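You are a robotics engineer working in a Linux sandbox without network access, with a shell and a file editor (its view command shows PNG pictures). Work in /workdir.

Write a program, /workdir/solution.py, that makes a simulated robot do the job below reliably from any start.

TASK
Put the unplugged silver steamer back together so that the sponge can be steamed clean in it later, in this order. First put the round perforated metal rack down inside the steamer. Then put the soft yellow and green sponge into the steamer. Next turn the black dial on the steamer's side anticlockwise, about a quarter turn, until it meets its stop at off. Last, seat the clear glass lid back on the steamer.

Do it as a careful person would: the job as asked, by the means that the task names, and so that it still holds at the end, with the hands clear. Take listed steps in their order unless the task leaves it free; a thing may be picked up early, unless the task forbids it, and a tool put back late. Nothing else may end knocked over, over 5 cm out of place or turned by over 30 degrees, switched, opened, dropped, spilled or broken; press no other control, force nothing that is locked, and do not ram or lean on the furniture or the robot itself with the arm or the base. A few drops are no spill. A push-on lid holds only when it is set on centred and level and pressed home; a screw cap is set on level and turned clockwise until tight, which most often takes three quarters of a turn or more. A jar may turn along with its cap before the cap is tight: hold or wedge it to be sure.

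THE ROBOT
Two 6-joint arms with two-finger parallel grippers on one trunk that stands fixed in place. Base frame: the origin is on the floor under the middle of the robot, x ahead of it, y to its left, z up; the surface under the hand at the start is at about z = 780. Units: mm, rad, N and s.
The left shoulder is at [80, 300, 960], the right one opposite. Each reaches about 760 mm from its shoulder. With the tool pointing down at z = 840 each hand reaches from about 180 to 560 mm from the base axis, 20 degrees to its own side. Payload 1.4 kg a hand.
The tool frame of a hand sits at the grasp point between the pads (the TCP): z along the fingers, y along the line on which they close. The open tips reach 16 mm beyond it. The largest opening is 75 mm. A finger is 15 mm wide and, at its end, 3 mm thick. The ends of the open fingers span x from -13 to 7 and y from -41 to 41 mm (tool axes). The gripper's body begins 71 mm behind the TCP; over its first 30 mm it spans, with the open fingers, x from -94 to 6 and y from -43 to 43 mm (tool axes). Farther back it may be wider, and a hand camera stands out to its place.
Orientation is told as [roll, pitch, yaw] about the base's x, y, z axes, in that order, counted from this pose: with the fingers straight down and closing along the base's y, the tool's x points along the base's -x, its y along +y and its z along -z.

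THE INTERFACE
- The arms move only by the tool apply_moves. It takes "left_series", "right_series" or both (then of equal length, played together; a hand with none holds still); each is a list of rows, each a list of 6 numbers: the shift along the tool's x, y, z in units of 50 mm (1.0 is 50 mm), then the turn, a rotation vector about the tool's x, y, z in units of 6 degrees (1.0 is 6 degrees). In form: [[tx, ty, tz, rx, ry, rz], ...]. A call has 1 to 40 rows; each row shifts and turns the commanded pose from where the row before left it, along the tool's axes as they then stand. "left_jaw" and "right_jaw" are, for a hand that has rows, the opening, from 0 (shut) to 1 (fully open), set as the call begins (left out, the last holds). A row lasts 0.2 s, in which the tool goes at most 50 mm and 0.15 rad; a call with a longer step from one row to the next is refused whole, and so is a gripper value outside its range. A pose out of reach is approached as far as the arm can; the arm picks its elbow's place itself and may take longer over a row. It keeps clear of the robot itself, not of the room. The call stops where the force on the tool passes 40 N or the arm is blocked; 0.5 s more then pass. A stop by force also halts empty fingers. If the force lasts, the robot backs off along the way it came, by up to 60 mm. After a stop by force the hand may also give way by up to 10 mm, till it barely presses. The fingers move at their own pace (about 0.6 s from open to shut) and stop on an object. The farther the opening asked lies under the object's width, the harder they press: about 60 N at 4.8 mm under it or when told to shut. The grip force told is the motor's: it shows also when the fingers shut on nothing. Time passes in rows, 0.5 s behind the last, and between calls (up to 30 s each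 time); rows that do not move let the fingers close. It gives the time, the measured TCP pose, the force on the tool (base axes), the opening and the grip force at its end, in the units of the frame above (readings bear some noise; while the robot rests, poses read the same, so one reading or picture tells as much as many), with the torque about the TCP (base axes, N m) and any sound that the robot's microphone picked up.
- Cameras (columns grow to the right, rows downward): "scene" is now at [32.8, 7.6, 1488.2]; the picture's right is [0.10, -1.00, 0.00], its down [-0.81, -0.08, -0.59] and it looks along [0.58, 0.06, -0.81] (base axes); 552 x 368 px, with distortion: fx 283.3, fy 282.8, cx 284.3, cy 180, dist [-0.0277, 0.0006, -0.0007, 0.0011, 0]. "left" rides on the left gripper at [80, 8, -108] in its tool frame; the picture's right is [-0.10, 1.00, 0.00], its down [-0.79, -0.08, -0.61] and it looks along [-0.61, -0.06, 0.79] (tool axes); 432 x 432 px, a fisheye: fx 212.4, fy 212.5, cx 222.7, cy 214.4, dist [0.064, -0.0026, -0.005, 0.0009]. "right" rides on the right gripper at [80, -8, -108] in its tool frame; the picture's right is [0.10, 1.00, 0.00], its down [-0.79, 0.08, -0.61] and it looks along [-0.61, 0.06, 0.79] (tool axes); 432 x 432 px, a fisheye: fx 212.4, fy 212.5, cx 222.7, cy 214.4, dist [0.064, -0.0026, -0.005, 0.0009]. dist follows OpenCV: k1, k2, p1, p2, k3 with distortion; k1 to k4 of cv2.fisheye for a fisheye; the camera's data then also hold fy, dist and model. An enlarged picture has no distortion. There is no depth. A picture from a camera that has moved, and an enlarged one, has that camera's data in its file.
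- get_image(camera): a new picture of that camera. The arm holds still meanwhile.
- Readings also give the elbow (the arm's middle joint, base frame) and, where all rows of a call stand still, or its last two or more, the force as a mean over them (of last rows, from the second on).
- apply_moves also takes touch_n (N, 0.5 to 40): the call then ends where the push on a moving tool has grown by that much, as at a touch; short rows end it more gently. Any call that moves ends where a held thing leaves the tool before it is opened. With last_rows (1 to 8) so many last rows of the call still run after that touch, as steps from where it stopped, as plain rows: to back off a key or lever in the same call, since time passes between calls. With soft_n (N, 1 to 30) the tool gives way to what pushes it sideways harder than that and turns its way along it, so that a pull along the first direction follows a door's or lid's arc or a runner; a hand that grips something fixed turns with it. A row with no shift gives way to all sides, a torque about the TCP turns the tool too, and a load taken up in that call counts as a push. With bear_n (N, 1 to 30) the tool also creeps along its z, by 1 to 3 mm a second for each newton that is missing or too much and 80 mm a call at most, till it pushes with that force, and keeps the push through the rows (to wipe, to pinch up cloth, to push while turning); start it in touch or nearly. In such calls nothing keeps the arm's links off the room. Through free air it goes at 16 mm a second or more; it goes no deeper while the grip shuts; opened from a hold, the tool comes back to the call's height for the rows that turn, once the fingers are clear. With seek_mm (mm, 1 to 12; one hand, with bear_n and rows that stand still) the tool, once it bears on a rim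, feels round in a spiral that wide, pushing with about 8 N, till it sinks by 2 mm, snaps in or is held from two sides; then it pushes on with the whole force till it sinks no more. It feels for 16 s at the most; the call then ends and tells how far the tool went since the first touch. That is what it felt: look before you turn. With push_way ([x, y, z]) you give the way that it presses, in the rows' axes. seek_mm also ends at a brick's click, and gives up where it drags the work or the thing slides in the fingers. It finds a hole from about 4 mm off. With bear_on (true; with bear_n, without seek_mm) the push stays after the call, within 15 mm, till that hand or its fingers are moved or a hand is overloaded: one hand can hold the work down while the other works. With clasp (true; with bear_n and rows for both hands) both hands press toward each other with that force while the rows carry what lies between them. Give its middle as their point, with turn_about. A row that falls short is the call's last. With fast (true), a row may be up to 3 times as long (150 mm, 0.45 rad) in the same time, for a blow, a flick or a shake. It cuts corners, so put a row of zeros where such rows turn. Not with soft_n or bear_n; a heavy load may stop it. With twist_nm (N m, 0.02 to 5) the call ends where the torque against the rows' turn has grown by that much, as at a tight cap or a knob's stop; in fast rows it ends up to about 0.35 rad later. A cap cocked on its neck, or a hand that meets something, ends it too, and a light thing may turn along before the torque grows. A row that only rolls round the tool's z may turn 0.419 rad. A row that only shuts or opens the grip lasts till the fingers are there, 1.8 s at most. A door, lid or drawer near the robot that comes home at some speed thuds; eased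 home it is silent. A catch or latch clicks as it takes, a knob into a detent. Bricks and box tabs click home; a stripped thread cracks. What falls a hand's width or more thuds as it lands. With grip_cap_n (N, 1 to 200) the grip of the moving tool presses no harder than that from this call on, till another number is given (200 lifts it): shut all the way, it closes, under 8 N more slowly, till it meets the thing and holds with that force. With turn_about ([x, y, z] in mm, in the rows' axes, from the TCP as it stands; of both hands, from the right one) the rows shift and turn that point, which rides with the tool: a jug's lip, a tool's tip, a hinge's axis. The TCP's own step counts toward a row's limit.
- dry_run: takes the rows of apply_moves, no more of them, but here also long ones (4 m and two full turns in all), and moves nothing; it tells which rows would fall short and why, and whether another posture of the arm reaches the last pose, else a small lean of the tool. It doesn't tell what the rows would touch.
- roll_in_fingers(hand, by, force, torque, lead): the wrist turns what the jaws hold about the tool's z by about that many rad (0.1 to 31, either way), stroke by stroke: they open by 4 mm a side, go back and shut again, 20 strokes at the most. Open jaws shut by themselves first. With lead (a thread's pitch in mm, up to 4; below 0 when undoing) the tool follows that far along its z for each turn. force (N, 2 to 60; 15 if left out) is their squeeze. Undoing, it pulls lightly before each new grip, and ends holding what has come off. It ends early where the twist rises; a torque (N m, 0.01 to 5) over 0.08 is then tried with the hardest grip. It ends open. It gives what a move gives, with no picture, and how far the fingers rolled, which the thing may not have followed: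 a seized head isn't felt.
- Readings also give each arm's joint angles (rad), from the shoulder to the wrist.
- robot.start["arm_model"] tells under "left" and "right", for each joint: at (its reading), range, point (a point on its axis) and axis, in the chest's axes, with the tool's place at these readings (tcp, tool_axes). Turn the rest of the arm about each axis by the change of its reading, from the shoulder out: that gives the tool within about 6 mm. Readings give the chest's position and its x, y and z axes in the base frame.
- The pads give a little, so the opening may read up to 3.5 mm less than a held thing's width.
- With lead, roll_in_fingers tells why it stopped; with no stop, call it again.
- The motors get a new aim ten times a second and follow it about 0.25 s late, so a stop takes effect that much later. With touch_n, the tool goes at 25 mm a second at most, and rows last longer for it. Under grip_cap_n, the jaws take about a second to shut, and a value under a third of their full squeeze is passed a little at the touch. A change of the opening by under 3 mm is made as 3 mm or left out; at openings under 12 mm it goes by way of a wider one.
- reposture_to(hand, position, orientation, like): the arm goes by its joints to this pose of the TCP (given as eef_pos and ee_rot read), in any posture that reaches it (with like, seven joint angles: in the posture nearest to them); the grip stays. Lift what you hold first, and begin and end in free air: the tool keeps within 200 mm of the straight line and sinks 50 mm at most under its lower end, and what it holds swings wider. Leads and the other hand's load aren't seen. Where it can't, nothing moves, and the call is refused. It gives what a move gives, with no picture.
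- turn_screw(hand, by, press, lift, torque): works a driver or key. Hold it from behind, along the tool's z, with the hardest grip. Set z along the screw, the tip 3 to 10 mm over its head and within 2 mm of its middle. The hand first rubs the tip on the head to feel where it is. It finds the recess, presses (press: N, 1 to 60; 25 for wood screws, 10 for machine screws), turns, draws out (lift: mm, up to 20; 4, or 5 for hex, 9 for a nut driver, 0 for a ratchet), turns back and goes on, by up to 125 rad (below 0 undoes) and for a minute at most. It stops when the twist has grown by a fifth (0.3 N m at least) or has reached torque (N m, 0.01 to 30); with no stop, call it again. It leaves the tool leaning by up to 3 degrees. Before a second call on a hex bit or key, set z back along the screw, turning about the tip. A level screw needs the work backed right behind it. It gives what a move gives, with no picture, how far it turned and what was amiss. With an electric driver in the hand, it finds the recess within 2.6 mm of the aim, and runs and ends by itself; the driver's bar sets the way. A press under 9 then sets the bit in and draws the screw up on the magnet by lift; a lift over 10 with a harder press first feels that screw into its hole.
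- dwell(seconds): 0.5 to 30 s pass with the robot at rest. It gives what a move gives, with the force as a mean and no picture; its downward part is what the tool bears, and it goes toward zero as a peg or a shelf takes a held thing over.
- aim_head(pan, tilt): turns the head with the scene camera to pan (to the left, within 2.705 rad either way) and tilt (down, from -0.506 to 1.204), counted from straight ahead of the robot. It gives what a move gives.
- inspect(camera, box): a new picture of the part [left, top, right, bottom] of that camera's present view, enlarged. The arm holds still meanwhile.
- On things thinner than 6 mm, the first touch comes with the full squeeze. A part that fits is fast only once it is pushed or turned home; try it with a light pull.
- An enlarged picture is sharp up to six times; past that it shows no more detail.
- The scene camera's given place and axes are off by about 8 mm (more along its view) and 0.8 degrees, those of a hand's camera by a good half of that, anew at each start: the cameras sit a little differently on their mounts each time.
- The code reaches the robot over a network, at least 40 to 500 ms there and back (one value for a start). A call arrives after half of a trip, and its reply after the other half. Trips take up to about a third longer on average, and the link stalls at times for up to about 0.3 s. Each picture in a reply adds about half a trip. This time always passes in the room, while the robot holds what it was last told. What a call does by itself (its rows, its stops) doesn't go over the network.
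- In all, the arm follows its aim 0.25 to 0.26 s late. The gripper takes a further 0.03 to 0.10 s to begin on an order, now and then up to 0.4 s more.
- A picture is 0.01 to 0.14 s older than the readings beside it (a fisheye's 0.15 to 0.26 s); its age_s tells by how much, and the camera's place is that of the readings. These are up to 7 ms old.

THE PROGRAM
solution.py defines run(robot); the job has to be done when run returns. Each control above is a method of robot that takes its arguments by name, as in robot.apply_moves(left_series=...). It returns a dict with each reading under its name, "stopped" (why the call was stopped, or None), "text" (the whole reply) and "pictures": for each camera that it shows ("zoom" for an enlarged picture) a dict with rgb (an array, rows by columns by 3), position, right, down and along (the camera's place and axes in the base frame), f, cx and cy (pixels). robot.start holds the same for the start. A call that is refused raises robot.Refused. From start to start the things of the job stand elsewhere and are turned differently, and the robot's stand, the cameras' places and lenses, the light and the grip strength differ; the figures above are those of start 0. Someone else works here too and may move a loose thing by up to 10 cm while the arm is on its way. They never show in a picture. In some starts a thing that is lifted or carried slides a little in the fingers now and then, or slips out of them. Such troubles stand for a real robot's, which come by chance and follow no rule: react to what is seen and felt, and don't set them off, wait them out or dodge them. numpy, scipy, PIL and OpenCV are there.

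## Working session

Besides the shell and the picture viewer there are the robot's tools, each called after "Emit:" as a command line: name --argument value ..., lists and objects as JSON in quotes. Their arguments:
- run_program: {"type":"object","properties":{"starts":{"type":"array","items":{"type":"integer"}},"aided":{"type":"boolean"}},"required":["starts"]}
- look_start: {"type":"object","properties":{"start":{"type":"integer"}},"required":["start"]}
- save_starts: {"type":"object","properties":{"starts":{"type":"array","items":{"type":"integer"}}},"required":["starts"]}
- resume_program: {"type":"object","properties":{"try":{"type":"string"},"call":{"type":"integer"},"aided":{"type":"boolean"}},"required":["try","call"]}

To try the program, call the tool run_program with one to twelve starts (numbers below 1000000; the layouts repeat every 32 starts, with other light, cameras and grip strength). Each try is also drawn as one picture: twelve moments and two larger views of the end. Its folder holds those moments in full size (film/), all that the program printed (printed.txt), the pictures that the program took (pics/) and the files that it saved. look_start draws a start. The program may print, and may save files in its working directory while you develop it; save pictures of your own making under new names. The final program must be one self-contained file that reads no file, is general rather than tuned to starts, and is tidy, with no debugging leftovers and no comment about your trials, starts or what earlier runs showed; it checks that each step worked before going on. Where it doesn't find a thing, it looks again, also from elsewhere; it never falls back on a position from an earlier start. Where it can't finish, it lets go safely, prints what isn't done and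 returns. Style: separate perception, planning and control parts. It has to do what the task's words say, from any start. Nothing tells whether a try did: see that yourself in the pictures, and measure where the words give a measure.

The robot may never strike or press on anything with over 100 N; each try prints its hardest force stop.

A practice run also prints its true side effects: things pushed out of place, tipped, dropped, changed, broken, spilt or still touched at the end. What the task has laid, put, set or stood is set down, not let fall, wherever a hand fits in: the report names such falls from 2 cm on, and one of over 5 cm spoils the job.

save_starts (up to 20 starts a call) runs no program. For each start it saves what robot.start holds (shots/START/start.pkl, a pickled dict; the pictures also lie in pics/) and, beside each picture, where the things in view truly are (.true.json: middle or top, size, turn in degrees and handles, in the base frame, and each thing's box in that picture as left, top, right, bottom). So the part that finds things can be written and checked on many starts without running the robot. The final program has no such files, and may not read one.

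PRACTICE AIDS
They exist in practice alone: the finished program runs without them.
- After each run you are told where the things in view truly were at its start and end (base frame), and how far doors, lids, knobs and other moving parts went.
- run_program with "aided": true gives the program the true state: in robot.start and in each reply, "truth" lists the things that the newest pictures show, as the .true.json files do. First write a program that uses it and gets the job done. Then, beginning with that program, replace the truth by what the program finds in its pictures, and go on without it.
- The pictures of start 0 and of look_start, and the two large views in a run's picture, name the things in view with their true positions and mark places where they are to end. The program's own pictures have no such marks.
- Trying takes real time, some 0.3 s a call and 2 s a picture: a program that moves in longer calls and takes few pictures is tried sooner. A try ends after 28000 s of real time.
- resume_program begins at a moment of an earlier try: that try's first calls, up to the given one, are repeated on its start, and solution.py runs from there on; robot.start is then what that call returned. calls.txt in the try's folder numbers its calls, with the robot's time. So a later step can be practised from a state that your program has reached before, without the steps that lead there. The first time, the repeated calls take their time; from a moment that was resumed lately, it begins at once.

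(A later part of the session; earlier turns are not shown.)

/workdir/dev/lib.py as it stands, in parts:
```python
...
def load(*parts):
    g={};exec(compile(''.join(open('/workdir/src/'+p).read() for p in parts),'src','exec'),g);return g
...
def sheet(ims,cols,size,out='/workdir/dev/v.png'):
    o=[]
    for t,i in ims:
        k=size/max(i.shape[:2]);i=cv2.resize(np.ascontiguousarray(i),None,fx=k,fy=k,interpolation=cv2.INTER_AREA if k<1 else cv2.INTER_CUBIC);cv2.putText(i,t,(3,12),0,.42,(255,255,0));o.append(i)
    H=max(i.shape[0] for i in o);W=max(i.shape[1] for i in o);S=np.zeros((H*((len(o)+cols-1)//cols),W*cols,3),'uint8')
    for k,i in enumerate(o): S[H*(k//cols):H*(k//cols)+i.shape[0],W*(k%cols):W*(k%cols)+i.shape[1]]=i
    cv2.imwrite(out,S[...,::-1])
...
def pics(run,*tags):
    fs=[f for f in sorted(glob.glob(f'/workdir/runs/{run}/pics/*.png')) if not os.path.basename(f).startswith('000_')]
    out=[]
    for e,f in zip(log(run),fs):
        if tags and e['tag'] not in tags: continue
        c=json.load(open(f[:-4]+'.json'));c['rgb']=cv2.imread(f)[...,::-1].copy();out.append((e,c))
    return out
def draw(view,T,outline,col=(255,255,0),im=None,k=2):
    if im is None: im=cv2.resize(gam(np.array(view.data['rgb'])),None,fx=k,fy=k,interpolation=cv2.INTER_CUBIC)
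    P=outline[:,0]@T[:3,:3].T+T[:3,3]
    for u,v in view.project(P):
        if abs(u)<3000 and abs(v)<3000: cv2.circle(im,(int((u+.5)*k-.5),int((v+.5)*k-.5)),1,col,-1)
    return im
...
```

```bash
cd /workdir; cat dev/tr.sh; cat src/hooks.py; sh dev/tr.sh 044 107 put_rack | head -80
```

```text
#!/bin/sh
# tr.sh RUN START STEP : part of a trace
awk -v s="$3" '/^=====/{p=($2==s)} p' /workdir/runs/$1_start$2/trace.txt | sed 's/  */ /g; s/\[ /[/g; s/\.0\([],]\)/\1/g' | cut -c1-150


# ======== dev hooks ========
import pickle,time,sys
np.set_printoptions(precision=1,suppress=True,linewidth=220)
LOG=[];NAMES={'rack':'steaming rack','steamer':'food steamer','sponge':'sponge','dial':'food steamer heat dial','lid':'food steamer lid'}
TRUTH={};TAG=[''];OUT=[];N=[0];JOB=[None]
def say(*a):
    if not OUT: OUT.append(open('trace.txt','w'))
    print(*a,file=OUT[0],flush=True)
def caller(k=2,n=2):
    f=sys._getframe(k);o=[]
    while f and len(o)<n:
        if f.f_code.co_name not in('call','follow','picture','hand_view','close_up','wrapped','<module>','enter','<genexpr>','<lambda>'): o.append(f.f_code.co_name)
        f=f.f_back
    return '<'.join(o)
def describe(T):
    R=T[:3,:3];z=R[:,2];az=math.atan2(z[1],z[0]);el=math.asin(np.clip(-z[2],-1,1));y=np.array([-math.sin(az),math.cos(az),0]);x=np.cross(y,z)
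    return '%s%s'%(T[:3,3].round().astype(int),np.degrees([az,el,math.atan2(R[:,0]@y,R[:,0]@x)]).round().astype(int))
def thing(T): return '%s yaw %.0f tilt %.1f high %.0f'%(origin(T),np.degrees(azimuth(axis(T,0))),np.degrees(tilt(T)),np.degrees(azimuth(-axis(T,2))))
def truth_frame(name,t):
    c=np.array(t['centre'],float)
    if name=='sponge':
        k=np.array(t['corners'])[:,:2];e=k[1]-k[0];f=k[2]-k[1];yaw=azimuth(e if norm(e)>norm(f) else f)
    else: yaw=rad(t['yaw']+{'steamer':-90,'rack':17.2,'lid':0}[name])
    return frame([c[0],c[1],RESTING_Z[name]],rotation(Z*yaw))
def brief(t): return ' '.join('%s %s'%(k[0],v) for k,v in t.items() if k in('centre','yaw','tilt','now'))
_call=Link.call
def call(self,control,**a):
    N[0]+=1
    try: r=_call(self,control,**a)
    except Trouble as e: say('   !! refused',N[0],e);raise
    now={n:t for t in r.get('truth',[]) for n in NAMES if NAMES[n]==t['name']}
    for n,t in now.items():
        if n not in TRUTH or brief(TRUTH[n])!=brief(t): say('      TRUE',n,brief(t))
    TRUTH.update(now)
    for t in r.get('truth',[]):
        if 'plug' in t['name'] and TRUTH.get('plug')!=brief(t): TRUTH['plug']=brief(t);say('      PLUG',brief(t))
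    if r.get('pictures'):
        LOG.append(dict(n=N[0],tag=caller(1,3),control=control,args=a,truth=now,things=dict(JOB[0].things) if JOB[0] else {},readings={k:v for k,v in self.readings.items() if k not in('pictures','text','truth')}))
        pickle.dump(LOG,open('log.pkl','wb'))
    notes=[(k,v) for k,v in r.items() if k not in self.robot.start and not any(w in k for w in('so far','allow','mean','truth','taken','times;'))]
    if notes or r.get('stopped'): say('   !!',N[0],r.get('stopped'),notes)
    return r
Link.call=call
_follow=Hand.follow
def follow(self,path,*a,**k):
    try: _follow(self,path,*a,**k)
    finally:
        s,t=self.lag();say('  %d %s %s %s lag %s %.1f sag %s F %s op %.1f'%(N[0],self.name[0],caller(),describe(self.tool()),s.round().astype(int),np.degrees(norm(t)),np.degrees(self.sag).round().astype(int),np.round(self.read('force')).astype(int),self.read('opening')))
Hand.follow=follow
_both=Job.shift_both
def shift_both(job,*a,**k):
    try: _both(job,*a,**k)
    finally:
        for self in job.hands:
            s,t=self.lag();say('  %d %s both %s lag %s %.0f V %.1f err %.0f Fz %.0f op %.1f'%(N[0],self.name[0],describe(self.tool()),s.round().astype(int),np.degrees(norm(t)),getattr(self,'burden',0),norm(origin(self.aim-self.reading())),self.read('force')[2],self.read('opening')))
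Job.shift_both=shift_both
_set_jaw=Hand.set_jaw
def set_jaw(self,*a,**k):
    try: _set_jaw(self,*a,**k)
    finally: say('  %d %s jaw %s %s op %.1f'%(N[0],self.name[0],caller(),describe(self.tool()),self.read('opening')))
Hand.set_jaw=set_jaw
_print=print
def print(*a,**k):
    _print(*a,**k)
    if 'file' not in k: say('PRINT',*a)
_picture=Eyes.picture
def picture(self,*a,**k):
    v=_picture(self,*a,**k);LOG[-1]['camera']=v.camera;v.index=len(LOG)-1;pickle.dump(LOG,open('log.pkl','wb'));return v
Eyes.picture=picture
_measure=Shape.measure
def measure(self,view,guess,*a,**k):
    T,q=_measure(self,view,guess,*a,**k);name=[n for n in SHAPES if SHAPES[n] is self][0]
    if hasattr(view,'index'): LOG[view.index].setdefault('fits',[]).append((name,guess,T,q,a,k));pickle.dump(LOG,open('log.pkl','wb'))
    if JOB[0]: say('    %d fit %s %s %.2f %s off %s %s'%(N[0],name,caller(2,2),q,thing(T),origin(T-guess).round(),np.degrees(turn_between(guess,T)).round()))
    return T,q
Shape.measure=measure
def traced(name,show):
    f=globals()[name]
    def wrapped(*a,**k):
        r=f(*a,**k)
        if JOB[0]: say('    %s'%name,show(r,*a))
        return r
    globals()[name]=wrapped
for n_,s_ in dict(legs_shown=lambda r,v,T:'%.2f yaw %.0f'%(r,np.degrees(azimuth(axis(T,0)))%120),mount_error=lambda r,*a:r,
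    plan_rack_entry=lambda r,P,*a:'%.0f %s hold %s'%(r[1],thing(P.arm.tool(r[0][-1])@P.load[1]),origin(P.load[1])),plan_rack_press=lambda r,P,*a:'%.0f %s'%(r[1],describe(P.arm.tool(r[0][-1]))),
    plan_sponge_entry=lambda r,P,*a:'%.0f %s'%(r[1],thing(P.arm.tool(r[0][-1])@P.load[1])),plan_dial=lambda r,*a:'%.0f'%r[2],sponge_inside=lambda r,*a:'%.2f'%r,dial_turn=lambda r,*a:'%.2f turn %.0f'%(r[1],np.degrees(r[0]))).items():
    if n_ in globals(): traced(n_,s_)
traced('rack_inside',lambda r,v,S:'%.2f %s rel %s'%(r[1],thing(r[0]),origin(r[0])-30*axis(r[0],2)-origin(S)))
===== put_rack
 16 fit steamer measure<find 0.69 [575.3 -29.5 1022.1] yaw -177 tilt 0.6 high 93 off [-1. 0. 2.] [-0. 1. -177.]
 PLUG c [820, -80, 801] y 90.0 t 0
 17 l go<grasp_rim [531 72 1093][-3 46 -1] lag [1 -1 0] 0.3 sag [0 0 0 0 0 0] F [0 0 0] op 52.0
 18 fit steamer sight<check_steamer 0.63 [578.1 -24.1 1012.3] yaw 180 tilt 4.5 high 89 off [3. 5. -8.] [4. 0. -4.]
 19 r go<grasp_rim [525 -127 1096][-2 49 1] lag [1 1 0] 0.2 sag [0 0 0 0 0 0] F [1 0 2] op 52.0
 20 fit steamer sight<check_steamer 0.70 [585.5 -27.8 1020.5] yaw -179 tilt 0.9 high 116 off [10. 2. 1.] [1. 0. -2.]
 22 l grasp_rim<carry_steamer [559 71 1041][-2 45 0] lag [0 -1 1] 0.2 sag [0 0 0 0 0 0] F [0 -1 2] op 52.0
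 23 l grasp_rim<carry_steamer [577 71 1007][-2 45 0] lag [2 -2 1] 0.5 sag [0 0 0 0 0 0] F [-5 3 -2] op 52.0
 24 r grasp_rim<carry_steamer [553 -128 1040][-2 50 0] lag [0 1 4] 0.5 sag [0 0 0 0 0 0] F [2 2 2] op 52.0
 25 r grasp_rim<carry_steamer [569 -129 1006][-3 50 -1] lag [2 1 2] 0.6 sag [0 0 0 0 0 0] F [-12 -4 -4] op 52.0
 26 l jaw grip<grasp_rim [578 71 1007][-3 45 1] op 16.6
 27 r jaw grip<grasp_rim [571 -127 1006][-2 50 0] op 16.6
 TRUE steamer c [580, -26, 900] y -87.0 t 0
 TRUE dial c [465, -33, 832] n 120.0
 28 l both [577 71 1009][-3 46 1] lag [1 0 14] 2 V 4.0 err 42 Fz -7 op 16.4
 28 r both [569 -126 1008][-2 51 0] lag [1 0 14] 2 V 4.0 err 39 Fz -7 op 16.6
 TRUE steamer c [578, -26, 900] y -87.0 t 0
 TRUE dial c [463, -33, 832] n 120.0
 29 l both [576 71 1010][-3 47 1] lag [2 0 13] 2 V 5.4 err 53 Fz -8 op 16.4
 29 r both [568 -126 1009][-2 52 0] lag [2 0 13] 2 V 5.4 err 48 Fz -6 op 16.6
 TRUE steamer c [577, -26, 900] y -87.0 t 0
 TRUE dial c [461, -33, 833] n 120.0
 30 l both [575 71 1010][-3 46 1] lag [3 0 12] 2 V 6.7 err 62 Fz 1 op 16.4
 30 r both [567 -126 1010][-2 52 0] lag [3 0 12] 3 V 6.7 err 57 Fz -12 op 16.6
 TRUE steamer c [575, -25, 901] y -87.0 t 0
 TRUE dial c [460, -32, 834] n 120.0
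 31 l both [574 72 1011][-3 47 2] lag [4 0 12] 3 V 7.7 err 69 Fz -6 op 16.4
 31 r both [566 -126 1010][-1 52 0] lag [4 0 12] 3 V 7.9 err 65 Fz -13 op 16.6
 TRUE steamer c [575, -26, 901] y -87.0 t 0
 32 l both [574 72 1011][-2 47 2] lag [4 -1 11] 3 V 8.0 err 72 Fz -8 op 16.4
 32 r both [566 -125 1010][-1 52 0] lag [4 -1 12] 3 V 8.5 err 70 Fz -13 op 16.6
 TRUE steamer c [554, -17, 904] y -86.0 t 1
 TRUE dial c [438, -24, 838] n 120.0
 33 l both [553 81 1015][-2 48 1] lag [4 0 8] 2 V 8.0 err 71 Fz -2 op 16.4
 33 r both [546 -115 1014][-1 53 0] lag [3 -2 8] 3 V 8.5 err 70 Fz -5 op 16.4
 TRUE steamer c [532, -6, 908] y -86.0 t 1
 TRUE dial c [416, -13, 842] n 120.0
 34 l both [531 90 1018][-2 48 2] lag [4 1 6] 2 V 8.1 err 66 Fz -5 op 16.4
 34 r both [525 -104 1017][-1 53 1] lag [3 -2 5] 2 V 8.7 err 65 Fz -2 op 16.4
 TRUE dial c [416, -14, 842] n 120.0
 35 l both [532 90 1018][-2 48 2] lag [4 0 5] 2 V 8.7 err 68 Fz -13 op 16.4
 35 r both [524 -105 1018][-1 53 1] lag [3 -2 5] 2 V 9.2 err 67 Fz -5 op 16.4
 TRUE steamer c [512, 3, 914] y -86.0 t 1
 TRUE dial c [396, -4, 848] n 120.0
 36 l both [511 99 1024][-2 49 2] lag [3 2 0] 2 V 9.1 err 64 Fz -5 op 16.4
 36 r both [504 -95 1023][-1 53 1] lag [2 -1 0] 2 V 9.7 err 64 Fz -5 op 16.4
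 37 l both [512 100 1024][-2 49 2] lag [4 1 -1] 2 V 9.1 err 63 Fz -13 op 16.4
 37 r both [504 -96 1023][-1 53 1] lag [4 0 0] 2 V 9.7 err 62 Fz -13 op 16.4
 TRUE steamer c [508, 3, 902] y -86.0 t 2
 TRUE dial c [391, -5, 837] n 120.0
 38 l both [508 101 1008][-3 50 2] lag [9 0 0] 2 V 9.1 err 11 Fz 4 op 16.4
 38 r both [502 -96 1008][-2 53 0] lag [6 1 -1] 1 V 9.7 err 10 Fz 6 op 16.4
 TRUE steamer c [508, 3, 902] y -86.0 t 1
 39 l both [507 100 1008][-3 50 2] lag [0 0 0] 0 V 9.1 err 7 Fz 6 op 16.4
 39 r both [502 -97 1008][-1 53 0] lag [0 0 0] 0 V 9.7 err 6 Fz 0 op 16.4
 TRUE steamer c [505, 3, 900] y -86.0 t 0
 TRUE dial c [390, -5, 833] n 120.0
 40 l jaw let_go<release_rim [507 100 1007][-3 50 1] op 52.2
 TRUE dial c [390, -6, 832] n 120.0
 41 l leave<release_rim [463 103 1094][-3 49 1] lag [-1 0 2] 0.2 sag [0 0 0 0 0 0] F [-2 2 -3] op 52.2
 42 r jaw let_go<release_rim [500 -96 1007][-1 53 0] op 51.6
 43 r leave<release_rim [461 -96 1099][0 52 1] lag [-1 0 -1] 0.3 sag [0 0 0 0 0 0] F [-4 -4 -4] op 51.6
 44 l go<rest [234 627 1009][62 60 0] lag [-1 0 1] 0.4 sag [0 0 0 0 0 0] F [2 3 1] op 52.2
 45 r go<rest [234 -626 1009][-61 60 0] lag [-1 0 1] 0.4 sag [0 0 0 0 0 0] F [1 -1 2] op 51.6
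 47 fit steamer measure<find 0.72 [499.4 -0.1 1022.4] yaw -176 tilt 0.5 high 86 off [-5. -0. 2.] [0. 0. -86.]
 49 fit rack measure<find 0.97 [666.6 -278.4 839.6] yaw 8 tilt 0.1 high -35 off [1. -2. -0.] [-0. -0. 8.]
 50 r go<stand_off_rack [635 -396 910][57 5 90] lag [-2 0 0] 0.6 sag [0 0 0 0 0 0] F [3 -4 0] op 39.6
 PLUG c [817, -81, 801] y 116.0 t 1
 52 fit rack sight<stand_off_rack 0.43 [644.4 -280.2 787.6] yaw -110 tilt 3.5 high 155 off [-22. -2. -52.] [2. 3. 2.]
 53 r stand_off_rack<pick_rack [637 -394 876][57 3 87] lag [-7 1 -35] 4.1 sag [0 0 0 0 0 0] F [2 -1 6] op 38.8
 54 r settle<stand_off_rack [636 -395 874][56 3 86] lag [-6 1 -32] 4.8 sag [0 2 2 0 2 -1] F [-2 4 16] op 38.2
 55 r settle<stand_off_rack [636 -395 872][56 3 86] lag [-7 1 -30] 4.0 sag [-1 4 4 1 4 -2] F [-1 4 21] op 37.6
 56 r settle<stand_off_rack [636 -395 869][56 3 88] lag [-6 1 -27] 2.8 sag [-1 7 5 1 5 -2] F [4 3 24] op 37.2
 legs_shown 0.08 yaw 8
 legs_shown 0.10 yaw 68
 59 r leave<pick_rack [633 -391 875][53 9 92] lag [11 1 89] 7.4 sag [-1 7 5 1 5 -2] F [3 -1 0] op 39.2
 60 r go<stand_off_rack [554 -326 906][7 6 90] lag [1 0 4] 0.5 sag [0 0 0 0 0 0] F [1 -1 -3] op 39.6
 62 fit rack sight<stand_off_rack 0.34 [662. -277.2 841.3] yaw -176 tilt 2.6 high 23 off [-5. 1. 1.] [1. -2. -3.]
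 63 r stand_off_rack<pick_rack [563 -328 870][8 9 89] lag [-9 1 -30] 6.3 sag [0 0 0 0 0 0] F [-5 0 10] op 38.8
```

```bash
cd /workdir; cat dev/lib.py; cat src/b_see.py src/b_things.py
```

```text
import sys,pickle,json,glob,os,numpy as np,cv2
def load(*parts):
    g={};exec(compile(''.join(open('/workdir/src/'+p).read() for p in parts),'src','exec'),g);return g
def pic(run,n):
    f=[f for f in glob.glob(f'/workdir/runs/{run}/pics/{n:03d}_*.png')][0]
    c=json.load(open(f[:-4]+'.json'));c['rgb']=cv2.imread(f)[...,::-1].copy();return c
def log(run): return pickle.load(open(f'/workdir/runs/{run}/log.pkl','rb'))
def start(s): return pickle.load(open(f'/workdir/shots/{s%32}/start.pkl','rb'))
def runs(p): return sorted((os.path.basename(r) for r in glob.glob(f'/workdir/runs/{p}_start*')),key=lambda r:int(r.split('start')[1]))
def sheet(ims,cols,size,out='/workdir/dev/v.png'):
    o=[]
    for t,i in ims:
        k=size/max(i.shape[:2]);i=cv2.resize(np.ascontiguousarray(i),None,fx=k,fy=k,interpolation=cv2.INTER_AREA if k<1 else cv2.INTER_CUBIC);cv2.putText(i,t,(3,12),0,.42,(255,255,0));o.append(i)
    H=max(i.shape[0] for i in o);W=max(i.shape[1] for i in o);S=np.zeros((H*((len(o)+cols-1)//cols),W*cols,3),'uint8')
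    for k,i in enumerate(o): S[H*(k//cols):H*(k//cols)+i.shape[0],W*(k%cols):W*(k%cols)+i.shape[1]]=i
    cv2.imwrite(out,S[...,::-1])
def gam(i,g=.7): return (255*(i/255)**g).astype('uint8')
np.set_printoptions(precision=1,suppress=True,linewidth=200)
def pics(run,*tags):
    fs=[f for f in sorted(glob.glob(f'/workdir/runs/{run}/pics/*.png')) if not os.path.basename(f).startswith('000_')]
    out=[]
    for e,f in zip(log(run),fs):
        if tags and e['tag'] not in tags: continue
        c=json.load(open(f[:-4]+'.json'));c['rgb']=cv2.imread(f)[...,::-1].copy();out.append((e,c))
    return out
def draw(view,T,outline,col=(255,255,0),im=None,k=2):
    if im is None: im=cv2.resize(gam(np.array(view.data['rgb'])),None,fx=k,fy=k,interpolation=cv2.INTER_CUBIC)
    P=outline[:,0]@T[:3,:3].T+T[:3,3]
    for u,v in view.project(P):
        if abs(u)<3000 and abs(v)<3000: cv2.circle(im,(int((u+.5)*k-.5),int((v+.5)*k-.5)),1,col,-1)
    return im
def truth(s,name):
    t={}
    for c in('left','right','scene'):
        for x in json.load(open(f'/workdir/shots/{s%32}/pics/000_{c}.true.json'))['things']: t[x['name']]=x
    return t[{'rack':'steaming rack','steamer':'food steamer','sponge':'sponge','dial':'food steamer heat dial','lid':'food steamer lid'}[name]]


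# ---------------------------------------------------------------- perception

class View:
    """A picture with its camera, and maps of its edges."""

    def __init__(self, picture, correction=np.eye(4)):
        self.data = picture
        axes = columns(picture['right'], picture['down'], picture['along'])
        self.camera = correction @ frame(picture['position'], axes)
        self.colour = np.asarray(picture['rgb'], np.float32) / 255
        self.brightness, self.size = self.colour.mean(2), np.array(self.colour.shape[1::-1])
        red, green, blue = np.moveaxis(cv2.GaussianBlur(self.colour, (0, 0), 1.0), 2, 0)
        total = red + green + blue + 0.03
        self.spongy = np.clip(np.minimum(green - blue, 2 * green - 1.3 * red) / total, 0, 0.2) * 5
        self.pale = np.minimum(np.minimum(red, green), blue) ** 0.5
        self.edges, self.fields = self.find_edges(), {}

    def project(self, points):
        x, y, z = np.moveaxis((points - origin(self.camera)) @ self.camera[:3, :3], -1, 0)
        lens, k = self.data.get('model'), self.data.get('dist')
        if lens == 'fisheye':
            r = np.hypot(x, y) + 1e-9
            angle = np.minimum(np.arctan2(r, z), 1.6)
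            scale = angle * np.polyval([*k[::-1], 1], angle ** 2) / r
            x, y = x * scale, y * scale
        else:
            x, y = x / np.maximum(z, 1), y / np.maximum(z, 1)
            if k is not None:
                r2 = np.minimum(x * x + y * y, 4)
                scale = np.polyval([k[4], k[1], k[0], 1], r2) + 2 * (k[2] * y + k[3] * x)
                x, y = x * scale + k[3] * r2, y * scale + k[2] * r2
        f = self.data['f']
        return np.stack([self.data['cx'] + f * x, self.data['cy'] + self.data.get('fy', f) * y], -1).astype(np.float32)

    def sample(self, image, points):
        pixels = self.project(points)
        return cv2.remap(image, pixels[..., 0], pixels[..., 1], cv2.INTER_LINEAR)

    def contrast(self, image, frames, inside, around):
        """For each frame: how much higher an image reads at some of its points than at others."""
        return self.sample(image, place(frames, inside)).mean(-1) - self.sample(image, place(frames, around)).mean(-1)

    def pixels_per_mm(self, point):
        return self.data['f'] / norm(point - origin(self.camera))

    def find_edges(self):
        """Thin edges, each as the doubled angle of its normal, weighted by how far it stands out of the grain."""
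        image = cv2.GaussianBlur(np.sqrt(self.colour + 0.01), (0, 0), 0.9)
        gx, gy = cv2.Sobel(image, -1, 1, 0) / 8, cv2.Sobel(image, -1, 0, 1) / 8
        doubled = ((gx + 1j * gy) ** 2).mean(2)
        strength = np.sqrt(np.abs(doubled))
        gradient = np.sqrt(doubled) * 3e4
        thin = cv2.Canny(gradient.real.astype(np.int16), gradient.imag.astype(np.int16), 1, 1, L2gradient=True) > 0
        grain = 3 * np.median(strength[self.brightness > 0.02]) + 0.002
        doubled *= thin / (strength ** 2 + grain ** 2)
        return np.dstack([doubled.real, doubled.imag]).astype(np.float32)

    def on_edges(self, pixels, normals, blur):
        """About 1 where the picture has an edge through a pixel and square to its normal, about 0 elsewhere."""
        if blur not in self.fields:
            near, around = (cv2.GaussianBlur(self.edges, (0, 0), width) for width in (blur, 3 * blur + 3))
            self.fields[blur] = (near - around) * (3.4 * blur)
        field = cv2.remap(self.fields[blur], pixels[..., 0], pixels[..., 1], cv2.INTER_LINEAR)
        x, y = np.moveaxis(normals, -1, 0)
        return np.clip(field[..., 0] * (x * x - y * y) + field[..., 1] * 2 * x * y, -0.3, 1)

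    def trace(self, frames, outline):
        """For each frame and each stroke of an outline: its pixel, its normal in the picture, whether it shows."""
        start, end = (self.project(place(frames, outline[:, i])) for i in (0, 1))
        eye = ((origin(self.camera) - origin(frames))[:, None] @ frames[:, :3, :3])[:, 0]
        shows = eye @ outline[:, 2].T >= (outline[:, 0] * outline[:, 2]).sum(1)
        return start, (unit(end - start)[..., ::-1] * [1, -1]).astype(np.float32), shows

    def support(self, frames, outline, blur):
        """For each frame: the share of the outline's visible strokes that lie on edges."""
        pixels, normals, shows = self.trace(frames, outline)
        return (self.on_edges(pixels, normals, blur) * shows).sum(-1) / np.maximum(shows.sum(-1), 1)


def strokes(points, directions):
    """An outline: short strokes along the edges of a thing, each as its two ends and the side it is seen from."""
    return np.stack([points, points + 0.5 * unit(directions), 0 * points], 1)


def seen_from(side, outline):
    return np.stack(np.broadcast_arrays(outline[:, 0], outline[:, 1], side), 1)


def seen_from_inside(outline):
    return seen_from(-unit(outline[:, 0] * [1, 1, 0]), outline)


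def ring(radius, height=0.0, count=72, centre=(0, 0, 0), phase=0.0, bulge=0.0):
    """A ring about z; it may bulge toward four corners, as the rims of the steamer and of its lid do."""
    def at(angles):
        return heading(angles) * (radius - bulge * np.cos(4 * angles))[:, None] + Z * height + centre
    angles = np.arange(count) * 2 * math.pi / count + phase
    return strokes(at(angles), at(angles + 0.01) - at(angles - 0.01))


def segment(a, b, count=8):
    return strokes(np.linspace(a, b, count), np.subtract(b, a))


def rectangle(half_x, half_y, centre, rounding=0.0, count=8):
    x, y = X * half_x, Y * half_y
    sides = [(y * side, x - X * rounding) for side in (-1, 1)] + [(x * side, y - Y * rounding) for side in (-1, 1)]
    return np.vstack([segment(centre + middle - half, centre + middle + half, count) for middle, half in sides])


def disc(radius, height=0.0, count=40):
    """Points spread evenly over a disc."""
    index = np.arange(count)
    return heading(index * 2.4) * radius * np.sqrt((index[:, None] + 0.5) / count) + Z * height


def peaks(view, frames, scores, spacing, count):
    """The best frames that lie at least so many pixels from each other."""
    pixels, scores, best = view.project(origin(frames)), scores.copy(), []
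    for _ in range(count):
        index = np.argmax(scores)
        best.append(frames[index])
        scores[norm(pixels - pixels[index]) < spacing] = -np.inf
    return best


def fit(view, outline, guess, reach, depth, turn, cue=None, blurs=(4.0, 2.8, 2.0, 1.3), count=500):
    """Draws an outline onto the picture's edges from many starts at once; returns the best frame and its support.

    The starts lie around the guess: within reach across the line of sight, depth along it, turn about its own axes.
    """
    sight = unit(origin(guess) - origin(view.camera))
    across = unit(np.cross(sight, axis(view.camera, 1)))
    shifts = np.array([across * reach, np.cross(sight, across) * reach, sight * depth])

    def frames(x):
        return moved(guess, x[..., :3] @ shifts, (x[..., 3:] * turn) @ guess[:3, :3].T)

    points = place(guess, outline[:, 0])[:, None]
    lens = view.project(points + np.eye(3)) - view.project(points)
    x = np.random.default_rng(0).uniform(-1, 1, (count, 6))
    for blur in blurs:
        for _ in range(4):
            T = frames(x)
            pixels, normals, shows = view.trace(T, outline)
            behind, ahead = (np.maximum(view.on_edges(pixels + side * blur * normals, normals, blur), 0) * shows
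                             for side in (-0.5, 0.5))
            way = normals[..., :1] * lens[..., 0] + normals[..., 1:] * lens[..., 1]
            lever = place(T, outline[:, 0]) - origin(T)[:, None]
            J = np.dstack([way @ shifts.T, np.cross(lever, way) @ guess[:3, :3] * turn])
            stiffness = (J.transpose(0, 2, 1) * (ahead + behind)[:, None] / 2) @ J + 6 * np.eye(6)
            pull = (blur * (ahead - behind)[:, None] @ J)[:, 0] - 3 * x
            x = np.clip(x + np.linalg.solve(stiffness, pull[..., None])[..., 0], -2, 2)
        scores = view.support(frames(x), outline, blur) - 0.004 * norm(x) ** 2
        x = x[np.argsort(-scores if cue is None else -scores - cue(view, frames(x)))[:len(x) // 3 + 4]]
    return frames(x[0]), float(view.support(frames(x[:1]), outline, blurs[-1])[0])


def sponge_outline():
    """The far edges of the green top, and on the near sides the seam under the green and the lower edge."""
    parts = []
    for out, along, reach, half in ((X, Y, 46.5, 24), (-X, Y, 46.5, 24), (Y, X, 31.5, 39), (-Y, X, 31.5, 39)):
        for side, middle in ((-out, out * 1.5 + Z * 15.7), (out, Z * 10.4), (out, -out * 0.7 - Z * 14.5)):
            middle = middle + out * reach
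            parts.append(seen_from(side, segment(middle - along * half, middle + along * half, 10)))
    return np.vstack(parts)


def handle_outline(out):
    """The outer edge and the ends of the top of a steamer's handle, and the lower edge of its nearer end."""
    above, middle = out + Z * 0.6, out * 132 - Z * 34
    parts = [seen_from(above, segment(middle - X * 31, middle + X * 31, 12))]
    for end in (-X, X):
        top, foot = end * 36 - Z * 30, end * 37 - Z * 44
        parts.append(seen_from(above, segment(top + out * 112, top + out * 128, 6)))
        parts.append(seen_from(end + out * 0.3, segment(foot + out * 108, foot + out * 130, 8)))
    return np.vstack(parts)


RACK_EDGE = ring(RACK_RADIUS, count=90)
HOLE_CENTRES = np.vstack([heading(np.arange(count) * 2 * math.pi / count - rad(17.2)) * radius
                          for count, radius in ((6, 18), (12, 34), (18, 50), (24, 66))])
RACK_HOLES = np.vstack([ring(4, count=4, centre=centre, phase=i) for i, centre in enumerate(HOLE_CENTRES)])
STEAMER_RIM = np.vstack([ring(107.7, -0.6, bulge=1.5), ring(93.1, -1.7, bulge=1.5)])
STEAMER_OUTLINE = np.vstack([STEAMER_RIM, handle_outline(Y), handle_outline(-Y)])
FINGER_OUTLINE_OFFSET = np.array([1.2, -0.8, -3.3])
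LID_RIM = np.vstack([ring(106.6, 13, bulge=1.5), ring(94.2, 16.7, phase=0.04, bulge=1.5),
                     seen_from_inside(ring(87, 6.5, 48, bulge=1.5))])
LID_OUTLINE = np.vstack([LID_RIM, ring(22, 56, 36)])
KNOB_OUTLINE = np.vstack([ring(106.6, 13, 60)[11:50], ring(94.5, 16.7, 60, phase=0.05)[10:50],
                          ring(105.5, 10.8, 60)[22:39], segment([0, -15, 63], [0, 15, 63], 10),
                          *(segment([0, side * r0, z0], [0, side * r1, z1], count) for side in (-1, 1)
                            for r0, z0, r1, z1, count in ((10.8, 40, 10.8, 46, 8), (13.8, 48, 19.8, 51.8, 5),
                                                          (20.8, 53.8, 20.5, 58.5, 10)))])
DIAL_OUTLINE = np.vstack([ring(35.5, -13, 60), ring(15.5, count=30), rectangle(16.2, 4.6, Z * 10, 1.5),
                          *(segment([7, y, 10], [16, y, 10], 10) for y in (-1.2, 1.2))])


def dark_inside(view, frames):
    return -view.contrast(view.pale, frames, disc(80), ring(101, count=24)[:, 0])


def pale_plate(view, frames):
    return view.contrast(view.pale, frames, disc(76), ring(92, count=24)[:, 0])


def dark_knob(view, frames):
    return -view.contrast(view.pale, frames, disc(17, 56, 12), ring(36, 56, 16)[:, 0])


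def white_pointer(view, frames):
    stripe = np.linspace([8, 0, 10], [15, 0, 10], 4)
    return view.contrast(view.pale, frames, stripe, np.vstack([stripe + 3 * Y, stripe - 3 * Y]))


def sponge_colour(view, frames):
    return 0.5 * view.contrast(view.spongy, frames, disc(1, count=24) * [44, 28, 0] + Z * 15, ring(68, 5, 16)[:, 0])


class Shape:
    """How a thing looks: a coarse outline to find it by, a fine one to measure it by, and a cue of its shades.

    The fine outline repeats with the period; the coarse one is tried at so many turns within it.
    """

    def __init__(self, coarse, fine, cue, period, turns=1):
        self.coarse, self.fine, self.cue, self.period, self.turns = coarse, fine, cue, period, turns

    def candidates(self, view, height, count=3):
        """The likeliest places of the thing anywhere on the table."""
        x, y = np.meshgrid(np.arange(150.0, 800, 6), np.arange(-600.0, 600, 6))
        frames = frame(np.c_[x.ravel(), y.ravel(), np.full(x.size, height)])
        likely = frames[np.argsort(-self.cue(view, frames))[:1500], None]
        likely = (likely @ turns_about_z(self.period, self.turns)).reshape(-1, 4, 4)
        return peaks(view, likely, view.support(likely, self.coarse, 1.6) + self.cue(view, likely), 15, count)

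    def measure(self, view, guess, reach, lean, depth=14.0, turned=False):
        """The thing's frame near a guess and its support; with turned, the guess says nothing of its turn."""
        starts = guess @ turns_about_z(self.period, self.turns if turned else 1)
        fits = [fit(view, self.coarse, T, reach, depth, [lean, lean, 0.15], count=300) for T in starts]
        T = max(fits, key=lambda found: found[1])[0]
        if turned:
            frames = T @ turns_about_z(self.period, round(self.period / rad(1.5)))
            T = frames[np.argmax(view.support(frames, self.fine, 2.0))]
        return fit(view, self.fine, T, 2.0, depth / 2, [lean / 2, lean / 2, 0.06], None, (2.8, 2.0, 1.3), 60)


SHAPES = {'steamer': Shape(STEAMER_RIM, STEAMER_OUTLINE, dark_inside, math.pi, 6),
          'rack': Shape(RACK_EDGE, np.vstack([RACK_EDGE, RACK_HOLES]), pale_plate, math.pi / 3),
          'sponge': Shape(sponge_outline(), sponge_outline(), sponge_colour, math.pi, 10),
          'lid': Shape(LID_OUTLINE, LID_OUTLINE, dark_knob, math.pi / 2, 3),
          'dial': Shape(DIAL_OUTLINE, DIAL_OUTLINE, None, math.pi),
          'held lid': Shape(LID_RIM, LID_RIM, None, math.pi / 2, 3),
          'knob': Shape(KNOB_OUTLINE, KNOB_OUTLINE, None, 2 * math.pi)}
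SHAPES['held rack'] = SHAPES['rack']


def finger_outline(opening):
    edges = (((7, 2.2, 14), (7, 7.4, -14), 10), ((7, 11.3, -22), (7, 23, -52), 10),
             ((-9.1, 0, 14), (-27.7, 0, -12), 6), ((7, 0.3, 15.8), (7, 2.2, 15.8), 2))
    return np.vstack([segment((a + Y * opening / 2) * [1, side, 1], (b + Y * opening / 2) * [1, side, 1], count)
                      for side in (-1, 1) for a, b, count in edges])


def mount_error(view, tool, opening):
    """The shift, in tool axes, from where a hand camera is said to sit to where its own fingers show it to be."""
    seen, support = fit(view, finger_outline(opening), tool, 6.0, 6.0, 0.0)
    return FINGER_OUTLINE_OFFSET - origin(np.linalg.inv(tool) @ seen), support


def levelling(camera, rack):
    """The correction of the scene camera that makes the rack, as it was seen, stand level on the table."""
    turn = rotation(np.cross(axis(rack, 2), Z))
    sight = turn @ (origin(rack) - origin(camera))
    way = unit(sight) - Z
    shift = way * (RESTING_Z['rack'] - origin(camera)[2] - sight[2]) / way[2]
    return frame(origin(camera) + shift, turn) @ frame(-origin(camera))


def upright(T, height):
    return frame(origin(T) * [1, 1, 0] + Z * height, rotation(Z * azimuth(axis(T, 0))))


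def legs_shown(view, rack):
    """How well a view from the side shows legs where the rack's frame has them."""
    outward = heading(np.arange(3) * 2 * math.pi / 3)
    legs = np.vstack([segment(out * 56 - Z * 12, out * 47 - Z * 52, 14) for out in outward])
    across = unit(np.cross(origin(rack) - origin(view.camera), Z))
    shifts = np.arange(-7.0, 7.1, 0.5)[:, None] * across
    return float(np.max(sum(view.support(moved(rack, shifts + across * side), legs, 1.5) for side in (-2.2, 2.2))) / 2)


def rack_inside(view, steamer):
    """The rack's frame in the steamer, at any lean that it can rest at, found by its holes; and its support."""
    middle = origin(steamer) - Z * (POT_DEPTH - RACK_HEIGHT - 2)
    scale, shade = view.pixels_per_mm(middle), np.log(view.brightness + 0.02)
    spots = np.tanh(12 * (cv2.GaussianBlur(shade, (0, 0), 5.5 * scale) - cv2.GaussianBlur(shade, (0, 0), 2.4 * scale)))

    def on_holes(view, frames):
        return view.sample(spots, place(frames, HOLE_CENTRES)).mean(-1)

    leans = [heading(way) * lean for lean in np.radians(np.arange(0, 57, 7))
             for way in np.linspace(0, 2 * math.pi, 1 + int(45 * lean), endpoint=False)]
    span = np.arange(-21, 22, 3.5)
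    shifts = np.array([[x, y, 0] for x in span for y in span])
    starts = []
    for lean in leans:
        near = shifts[norm(shifts) < 9 + 18 * norm(lean)]
        frames = (frame(middle + near, rotation(lean))[:, None] @ turns_about_z(math.pi / 3, 15)).reshape(-1, 4, 4)
        scores = on_holes(view, frames)
        starts.append((scores.max(), frames[np.argmax(scores)]))
    starts.sort(key=lambda start: -start[0])
    fits = [fit(view, SHAPES['rack'].fine, T, 3.0, 10.0, [0.08, 0.08, 0.05], on_holes, (2.0, 1.3, 1.3), 60)
            for _, T in starts[:8]]
    return max(fits, key=lambda found: found[1])


def sponge_inside(view, steamer):
    """How much of the sponge's colour shows on the rack in the steamer, in areas of the sponge's face."""
    plate = steamer @ frame(-Z * (POT_DEPTH - RACK_HEIGHT - SPONGE_HALF[2]))
    share = (view.sample(view.spongy, place(plate[None], disc(85, count=600))) > 0.4).mean()
    return float(share * math.pi * 85 ** 2 / (4 * SPONGE_HALF[0] * SPONGE_HALF[1]))


def dial_turn(view, dial):
    """The turn of the dial's pointer anticlockwise from level, judged against the zero mark; and its support."""
    fits = [fit(view, DIAL_OUTLINE, dial @ spin(turn), 40.0, 20.0, [0.14, 0.14, 0.14], white_pointer)
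            for turn in np.radians(range(-15, 106, 15))]
    bar, support = max(fits, key=lambda found: found[1] + white_pointer(view, found[0][None])[0])
    turns = azimuth(axis(np.linalg.inv(dial) @ bar, 0)) + np.radians(range(-9, 10))
    zero = np.array([0, 27.7, -13])
    digit, beside = zero + ring(1, count=12)[:, 0] * [1.4, 2.3, 0], zero + np.outer([-3.2, 0, 3.2], X)
    return turns[np.argmax(view.contrast(view.pale, bar @ spin(-turns), digit, beside))], support
```

```bash
cd /workdir; sh dev/tr.sh 044 107 put_rack | sed -n 80,125p; grep -h PLUG runs/044_start107/trace.txt | head -20
```

```text
 63 r stand_off_rack<pick_rack [563 -328 870][8 9 89] lag [-9 1 -30] 6.3 sag [0 0 0 0 0 0] F [-5 0 10] op 38.8
 64 r settle<stand_off_rack [563 -329 869][7 9 90] lag [-8 3 -28] 5.8 sag [0 2 1 3 1 -1] F [-2 -1 15] op 38.2
 65 r settle<stand_off_rack [562 -329 866][7 10 90] lag [-8 3 -26] 5.4 sag [0 4 1 6 2 -2] F [0 -2 22] op 37.6
 66 r settle<stand_off_rack [561 -329 863][7 10 90] lag [-7 2 -23] 4.8 sag [1 5 2 9 2 -4] F [-4 -4 28] op 37.2
 legs_shown 0.11 yaw 68
 legs_shown 0.05 yaw 8
 TRUE sponge c [366, -298, 796]
 !! 70 stopped in row 5 (right hand): the force on the tool passed its limit at 40 N (the readings are from after the stop); the commanded pose is now
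 70 r pick_rack<put_rack [586 -327 875][8 6 90] lag [0 0 0] 0.1 sag [0 0 0 0 0 0] F [2 -2 1] op 39.4
PRINT put_rack: a move fell short: stopped in row 5 (right hand): the force on the tool passed its limit at 40 N (the readings are from after the stop
 71 r jaw let_go<recover [587 -328 875][8 6 90] op 40.2
 TRUE sponge c [370, -293, 796]
 72 r leave<rest [562 -332 901][9 11 90] lag [3 0 13] 2.4 sag [0 0 0 0 0 0] F [2 1 -3] op 40.4
 74 r go<rest [234 -626 1008][-62 60 0] lag [0 -1 2] 0.1 sag [0 0 0 0 0 0] F [2 1 -2] op 40.4
 76 fit steamer measure<find 0.72 [499.4 -0.2 1022.5] yaw -176 tilt 0.5 high 86 off [-5. -0. 2.] [0. 0. -86.]
 78 fit rack measure<find 0.97 [666.6 -278.4 839.6] yaw 8 tilt 0.1 high -37 off [1. -2. -0.] [-0. -0. 8.]
 79 r go<stand_off_rack [635 -396 906][57 6 90] lag [-2 0 4] 0.4 sag [0 0 0 0 0 0] F [-2 1 1] op 40.4
 81 fit rack sight<stand_off_rack 0.40 [675.6 -269.3 839.6] yaw -113 tilt 3.1 high 149 off [9. 9. -0.] [2. 3. -0.]
 82 r stand_off_rack<pick_rack [631 -396 841][56 7 89] lag [-1 1 0] 0.3 sag [0 0 0 0 0 0] F [-7 3 2] op 40.4
 legs_shown 0.12 yaw 8
 legs_shown 0.52 yaw 68
 85 r leave<pick_rack [621 -403 907][57 5 87] lag [0 0 5] 0.1 sag [0 0 0 0 0 0] F [6 -3 -3] op 40.4
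 86 r go<stand_off_rack [547 -308 906][-2 7 90] lag [1 0 4] 0.8 sag [0 0 0 0 0 0] F [3 -1 -3] op 40.4
 88 fit rack sight<stand_off_rack 0.45 [668.9 -282.2 844. ] yaw -173 tilt 2.7 high 23 off [2. -4. 4.] [1. -2. -1.]
 89 r stand_off_rack<pick_rack [549 -308 842][-3 14 90] lag [-1 0 -1] 0.5 sag [0 0 0 0 0 0] F [-4 0 5] op 40.4
 legs_shown 0.40 yaw 68
 legs_shown 0.18 yaw 8
 93 r pick_rack<put_rack [615 -309 842][-2 8 90] lag [1 -1 -2] 0.4 sag [0 0 0 0 0 0] F [-2 0 3] op 40.4
 94 r settle<pick_rack [616 -311 840][-3 9 90] lag [0 1 0] 0.2 sag [0 0 0 1 0 0] F [-3 1 2] op 40.4
 TRUE rack c [669, -274, 814] y 171.0 t 8
 95 r pick_rack<put_rack [618 -312 850][-3 9 90] lag [-2 1 2] 0.4 sag [0 0 0 1 0 0] F [2 0 1] op 2.4
 96 r jaw grip<pick_rack [618 -311 850][-2 9 90] op 2.4
 TRUE rack c [662, -273, 838] y 171.0 t 11
 97 r lift<pick_rack [613 -312 878][-3 11 90] lag [2 1 20] 3.2 sag [0 0 0 1 0 0] F [3 0 -5] op 2.4
 TRUE rack c [665, -273, 892] y 170.0 t 8
 98 r lift<pick_rack [614 -310 930][-2 8 90] lag [2 -1 3] 0.7 sag [0 -1 0 -1 0 0] F [2 0 -5] op 2.4
 plan_rack_entry 3 [497.4 3.4 911.1] yaw -101 tilt 71.1 high -57 hold [34.4 0. 49.1]
 TRUE rack c [514, -19, 1126] y -136.0 t 73
 99 r go<lower_rack [491 -22 1186][46 33 23] lag [0 -1 -1] 0.7 sag [0 -1 -1 -1 0 0] F [9 3 6] op 2.4
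 TRUE rack c [513, -20, 1126] y -136.0 t 73
 101 fit rack measure<weigh 0.68 [493.6 -0. 1134.3] yaw -129 tilt 72.9 high -55 off [-4. -4. 2.] [-1. -2. 2.]
 plan_rack_entry 3 [496.7 3.7 911.5] yaw -104 tilt 72.1 high -55 hold [34.4 -0. 49.1]
 TRUE rack c [516, -15, 1134] y -136.0 t 73
 102 r lower_rack<put_rack [489 -26 1195][46 31 23] lag [1 2 -10] 1.7 sag [0 -1 -1 -1 0 0] F [8 5 7] op 2.4
 TRUE rack c [516, -13, 1121] y -135.0 t 72
 103 r settle<lower_rack [490 -24 1183][47 33 24] lag [0 0 1] 0.4 sag [0 0 0 -1 0 0] F [5 3 4] op 2.4
      PLUG c [820.0, -80.0, 801.0] y 90.0 t 0
      PLUG c [817.0, -81.0, 801.0] y 116.0 t 1
      PLUG c [817.0, -81.0, 801.0] y 118.0 t 1
      PLUG c [817.0, -81.0, 801.0] y 119.0 t 0
      PLUG c [816.0, -81.0, 801.0] y 120.0 t 1
      PLUG c [816.0, -81.0, 801.0] y 123.0 t 0
      PLUG c [816.0, -81.0, 801.0] y 124.0 t 0
      PLUG c [816.0, -81.0, 801.0] y 125.0 t 0
      PLUG c [816.0, -81.0, 801.0] y 127.0 t 0
      PLUG c [817.0, -80.0, 801.0] y 124.0 t 3
```

```bash
cd /workdir/dev; cat > q1.py <<'E'
from lib import *
g=load('a_base.py','b_see.py','b_things.py')
ims=[]
for e,c in pics('044_start107'):
    if e['n'] in (52,62,81,88):
        v=g['View'](c);v.camera=e['camera']
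        name,guess,T,q,a,k=e['fits'][0]
        im=draw(v,guess,g['RACK_EDGE'],(255,0,0));im=draw(v,T,g['RACK_EDGE'],(0,255,0),im)
        ims.append((f"{e['n']} {q:.2f}",im))
sheet(ims,2,620)
E
python q1.py; ls /workdir/runs/044_start107; 
```

```text
calls.txt
film
film.png
log.pkl
pics
printed.txt
solution.py
trace.txt
```

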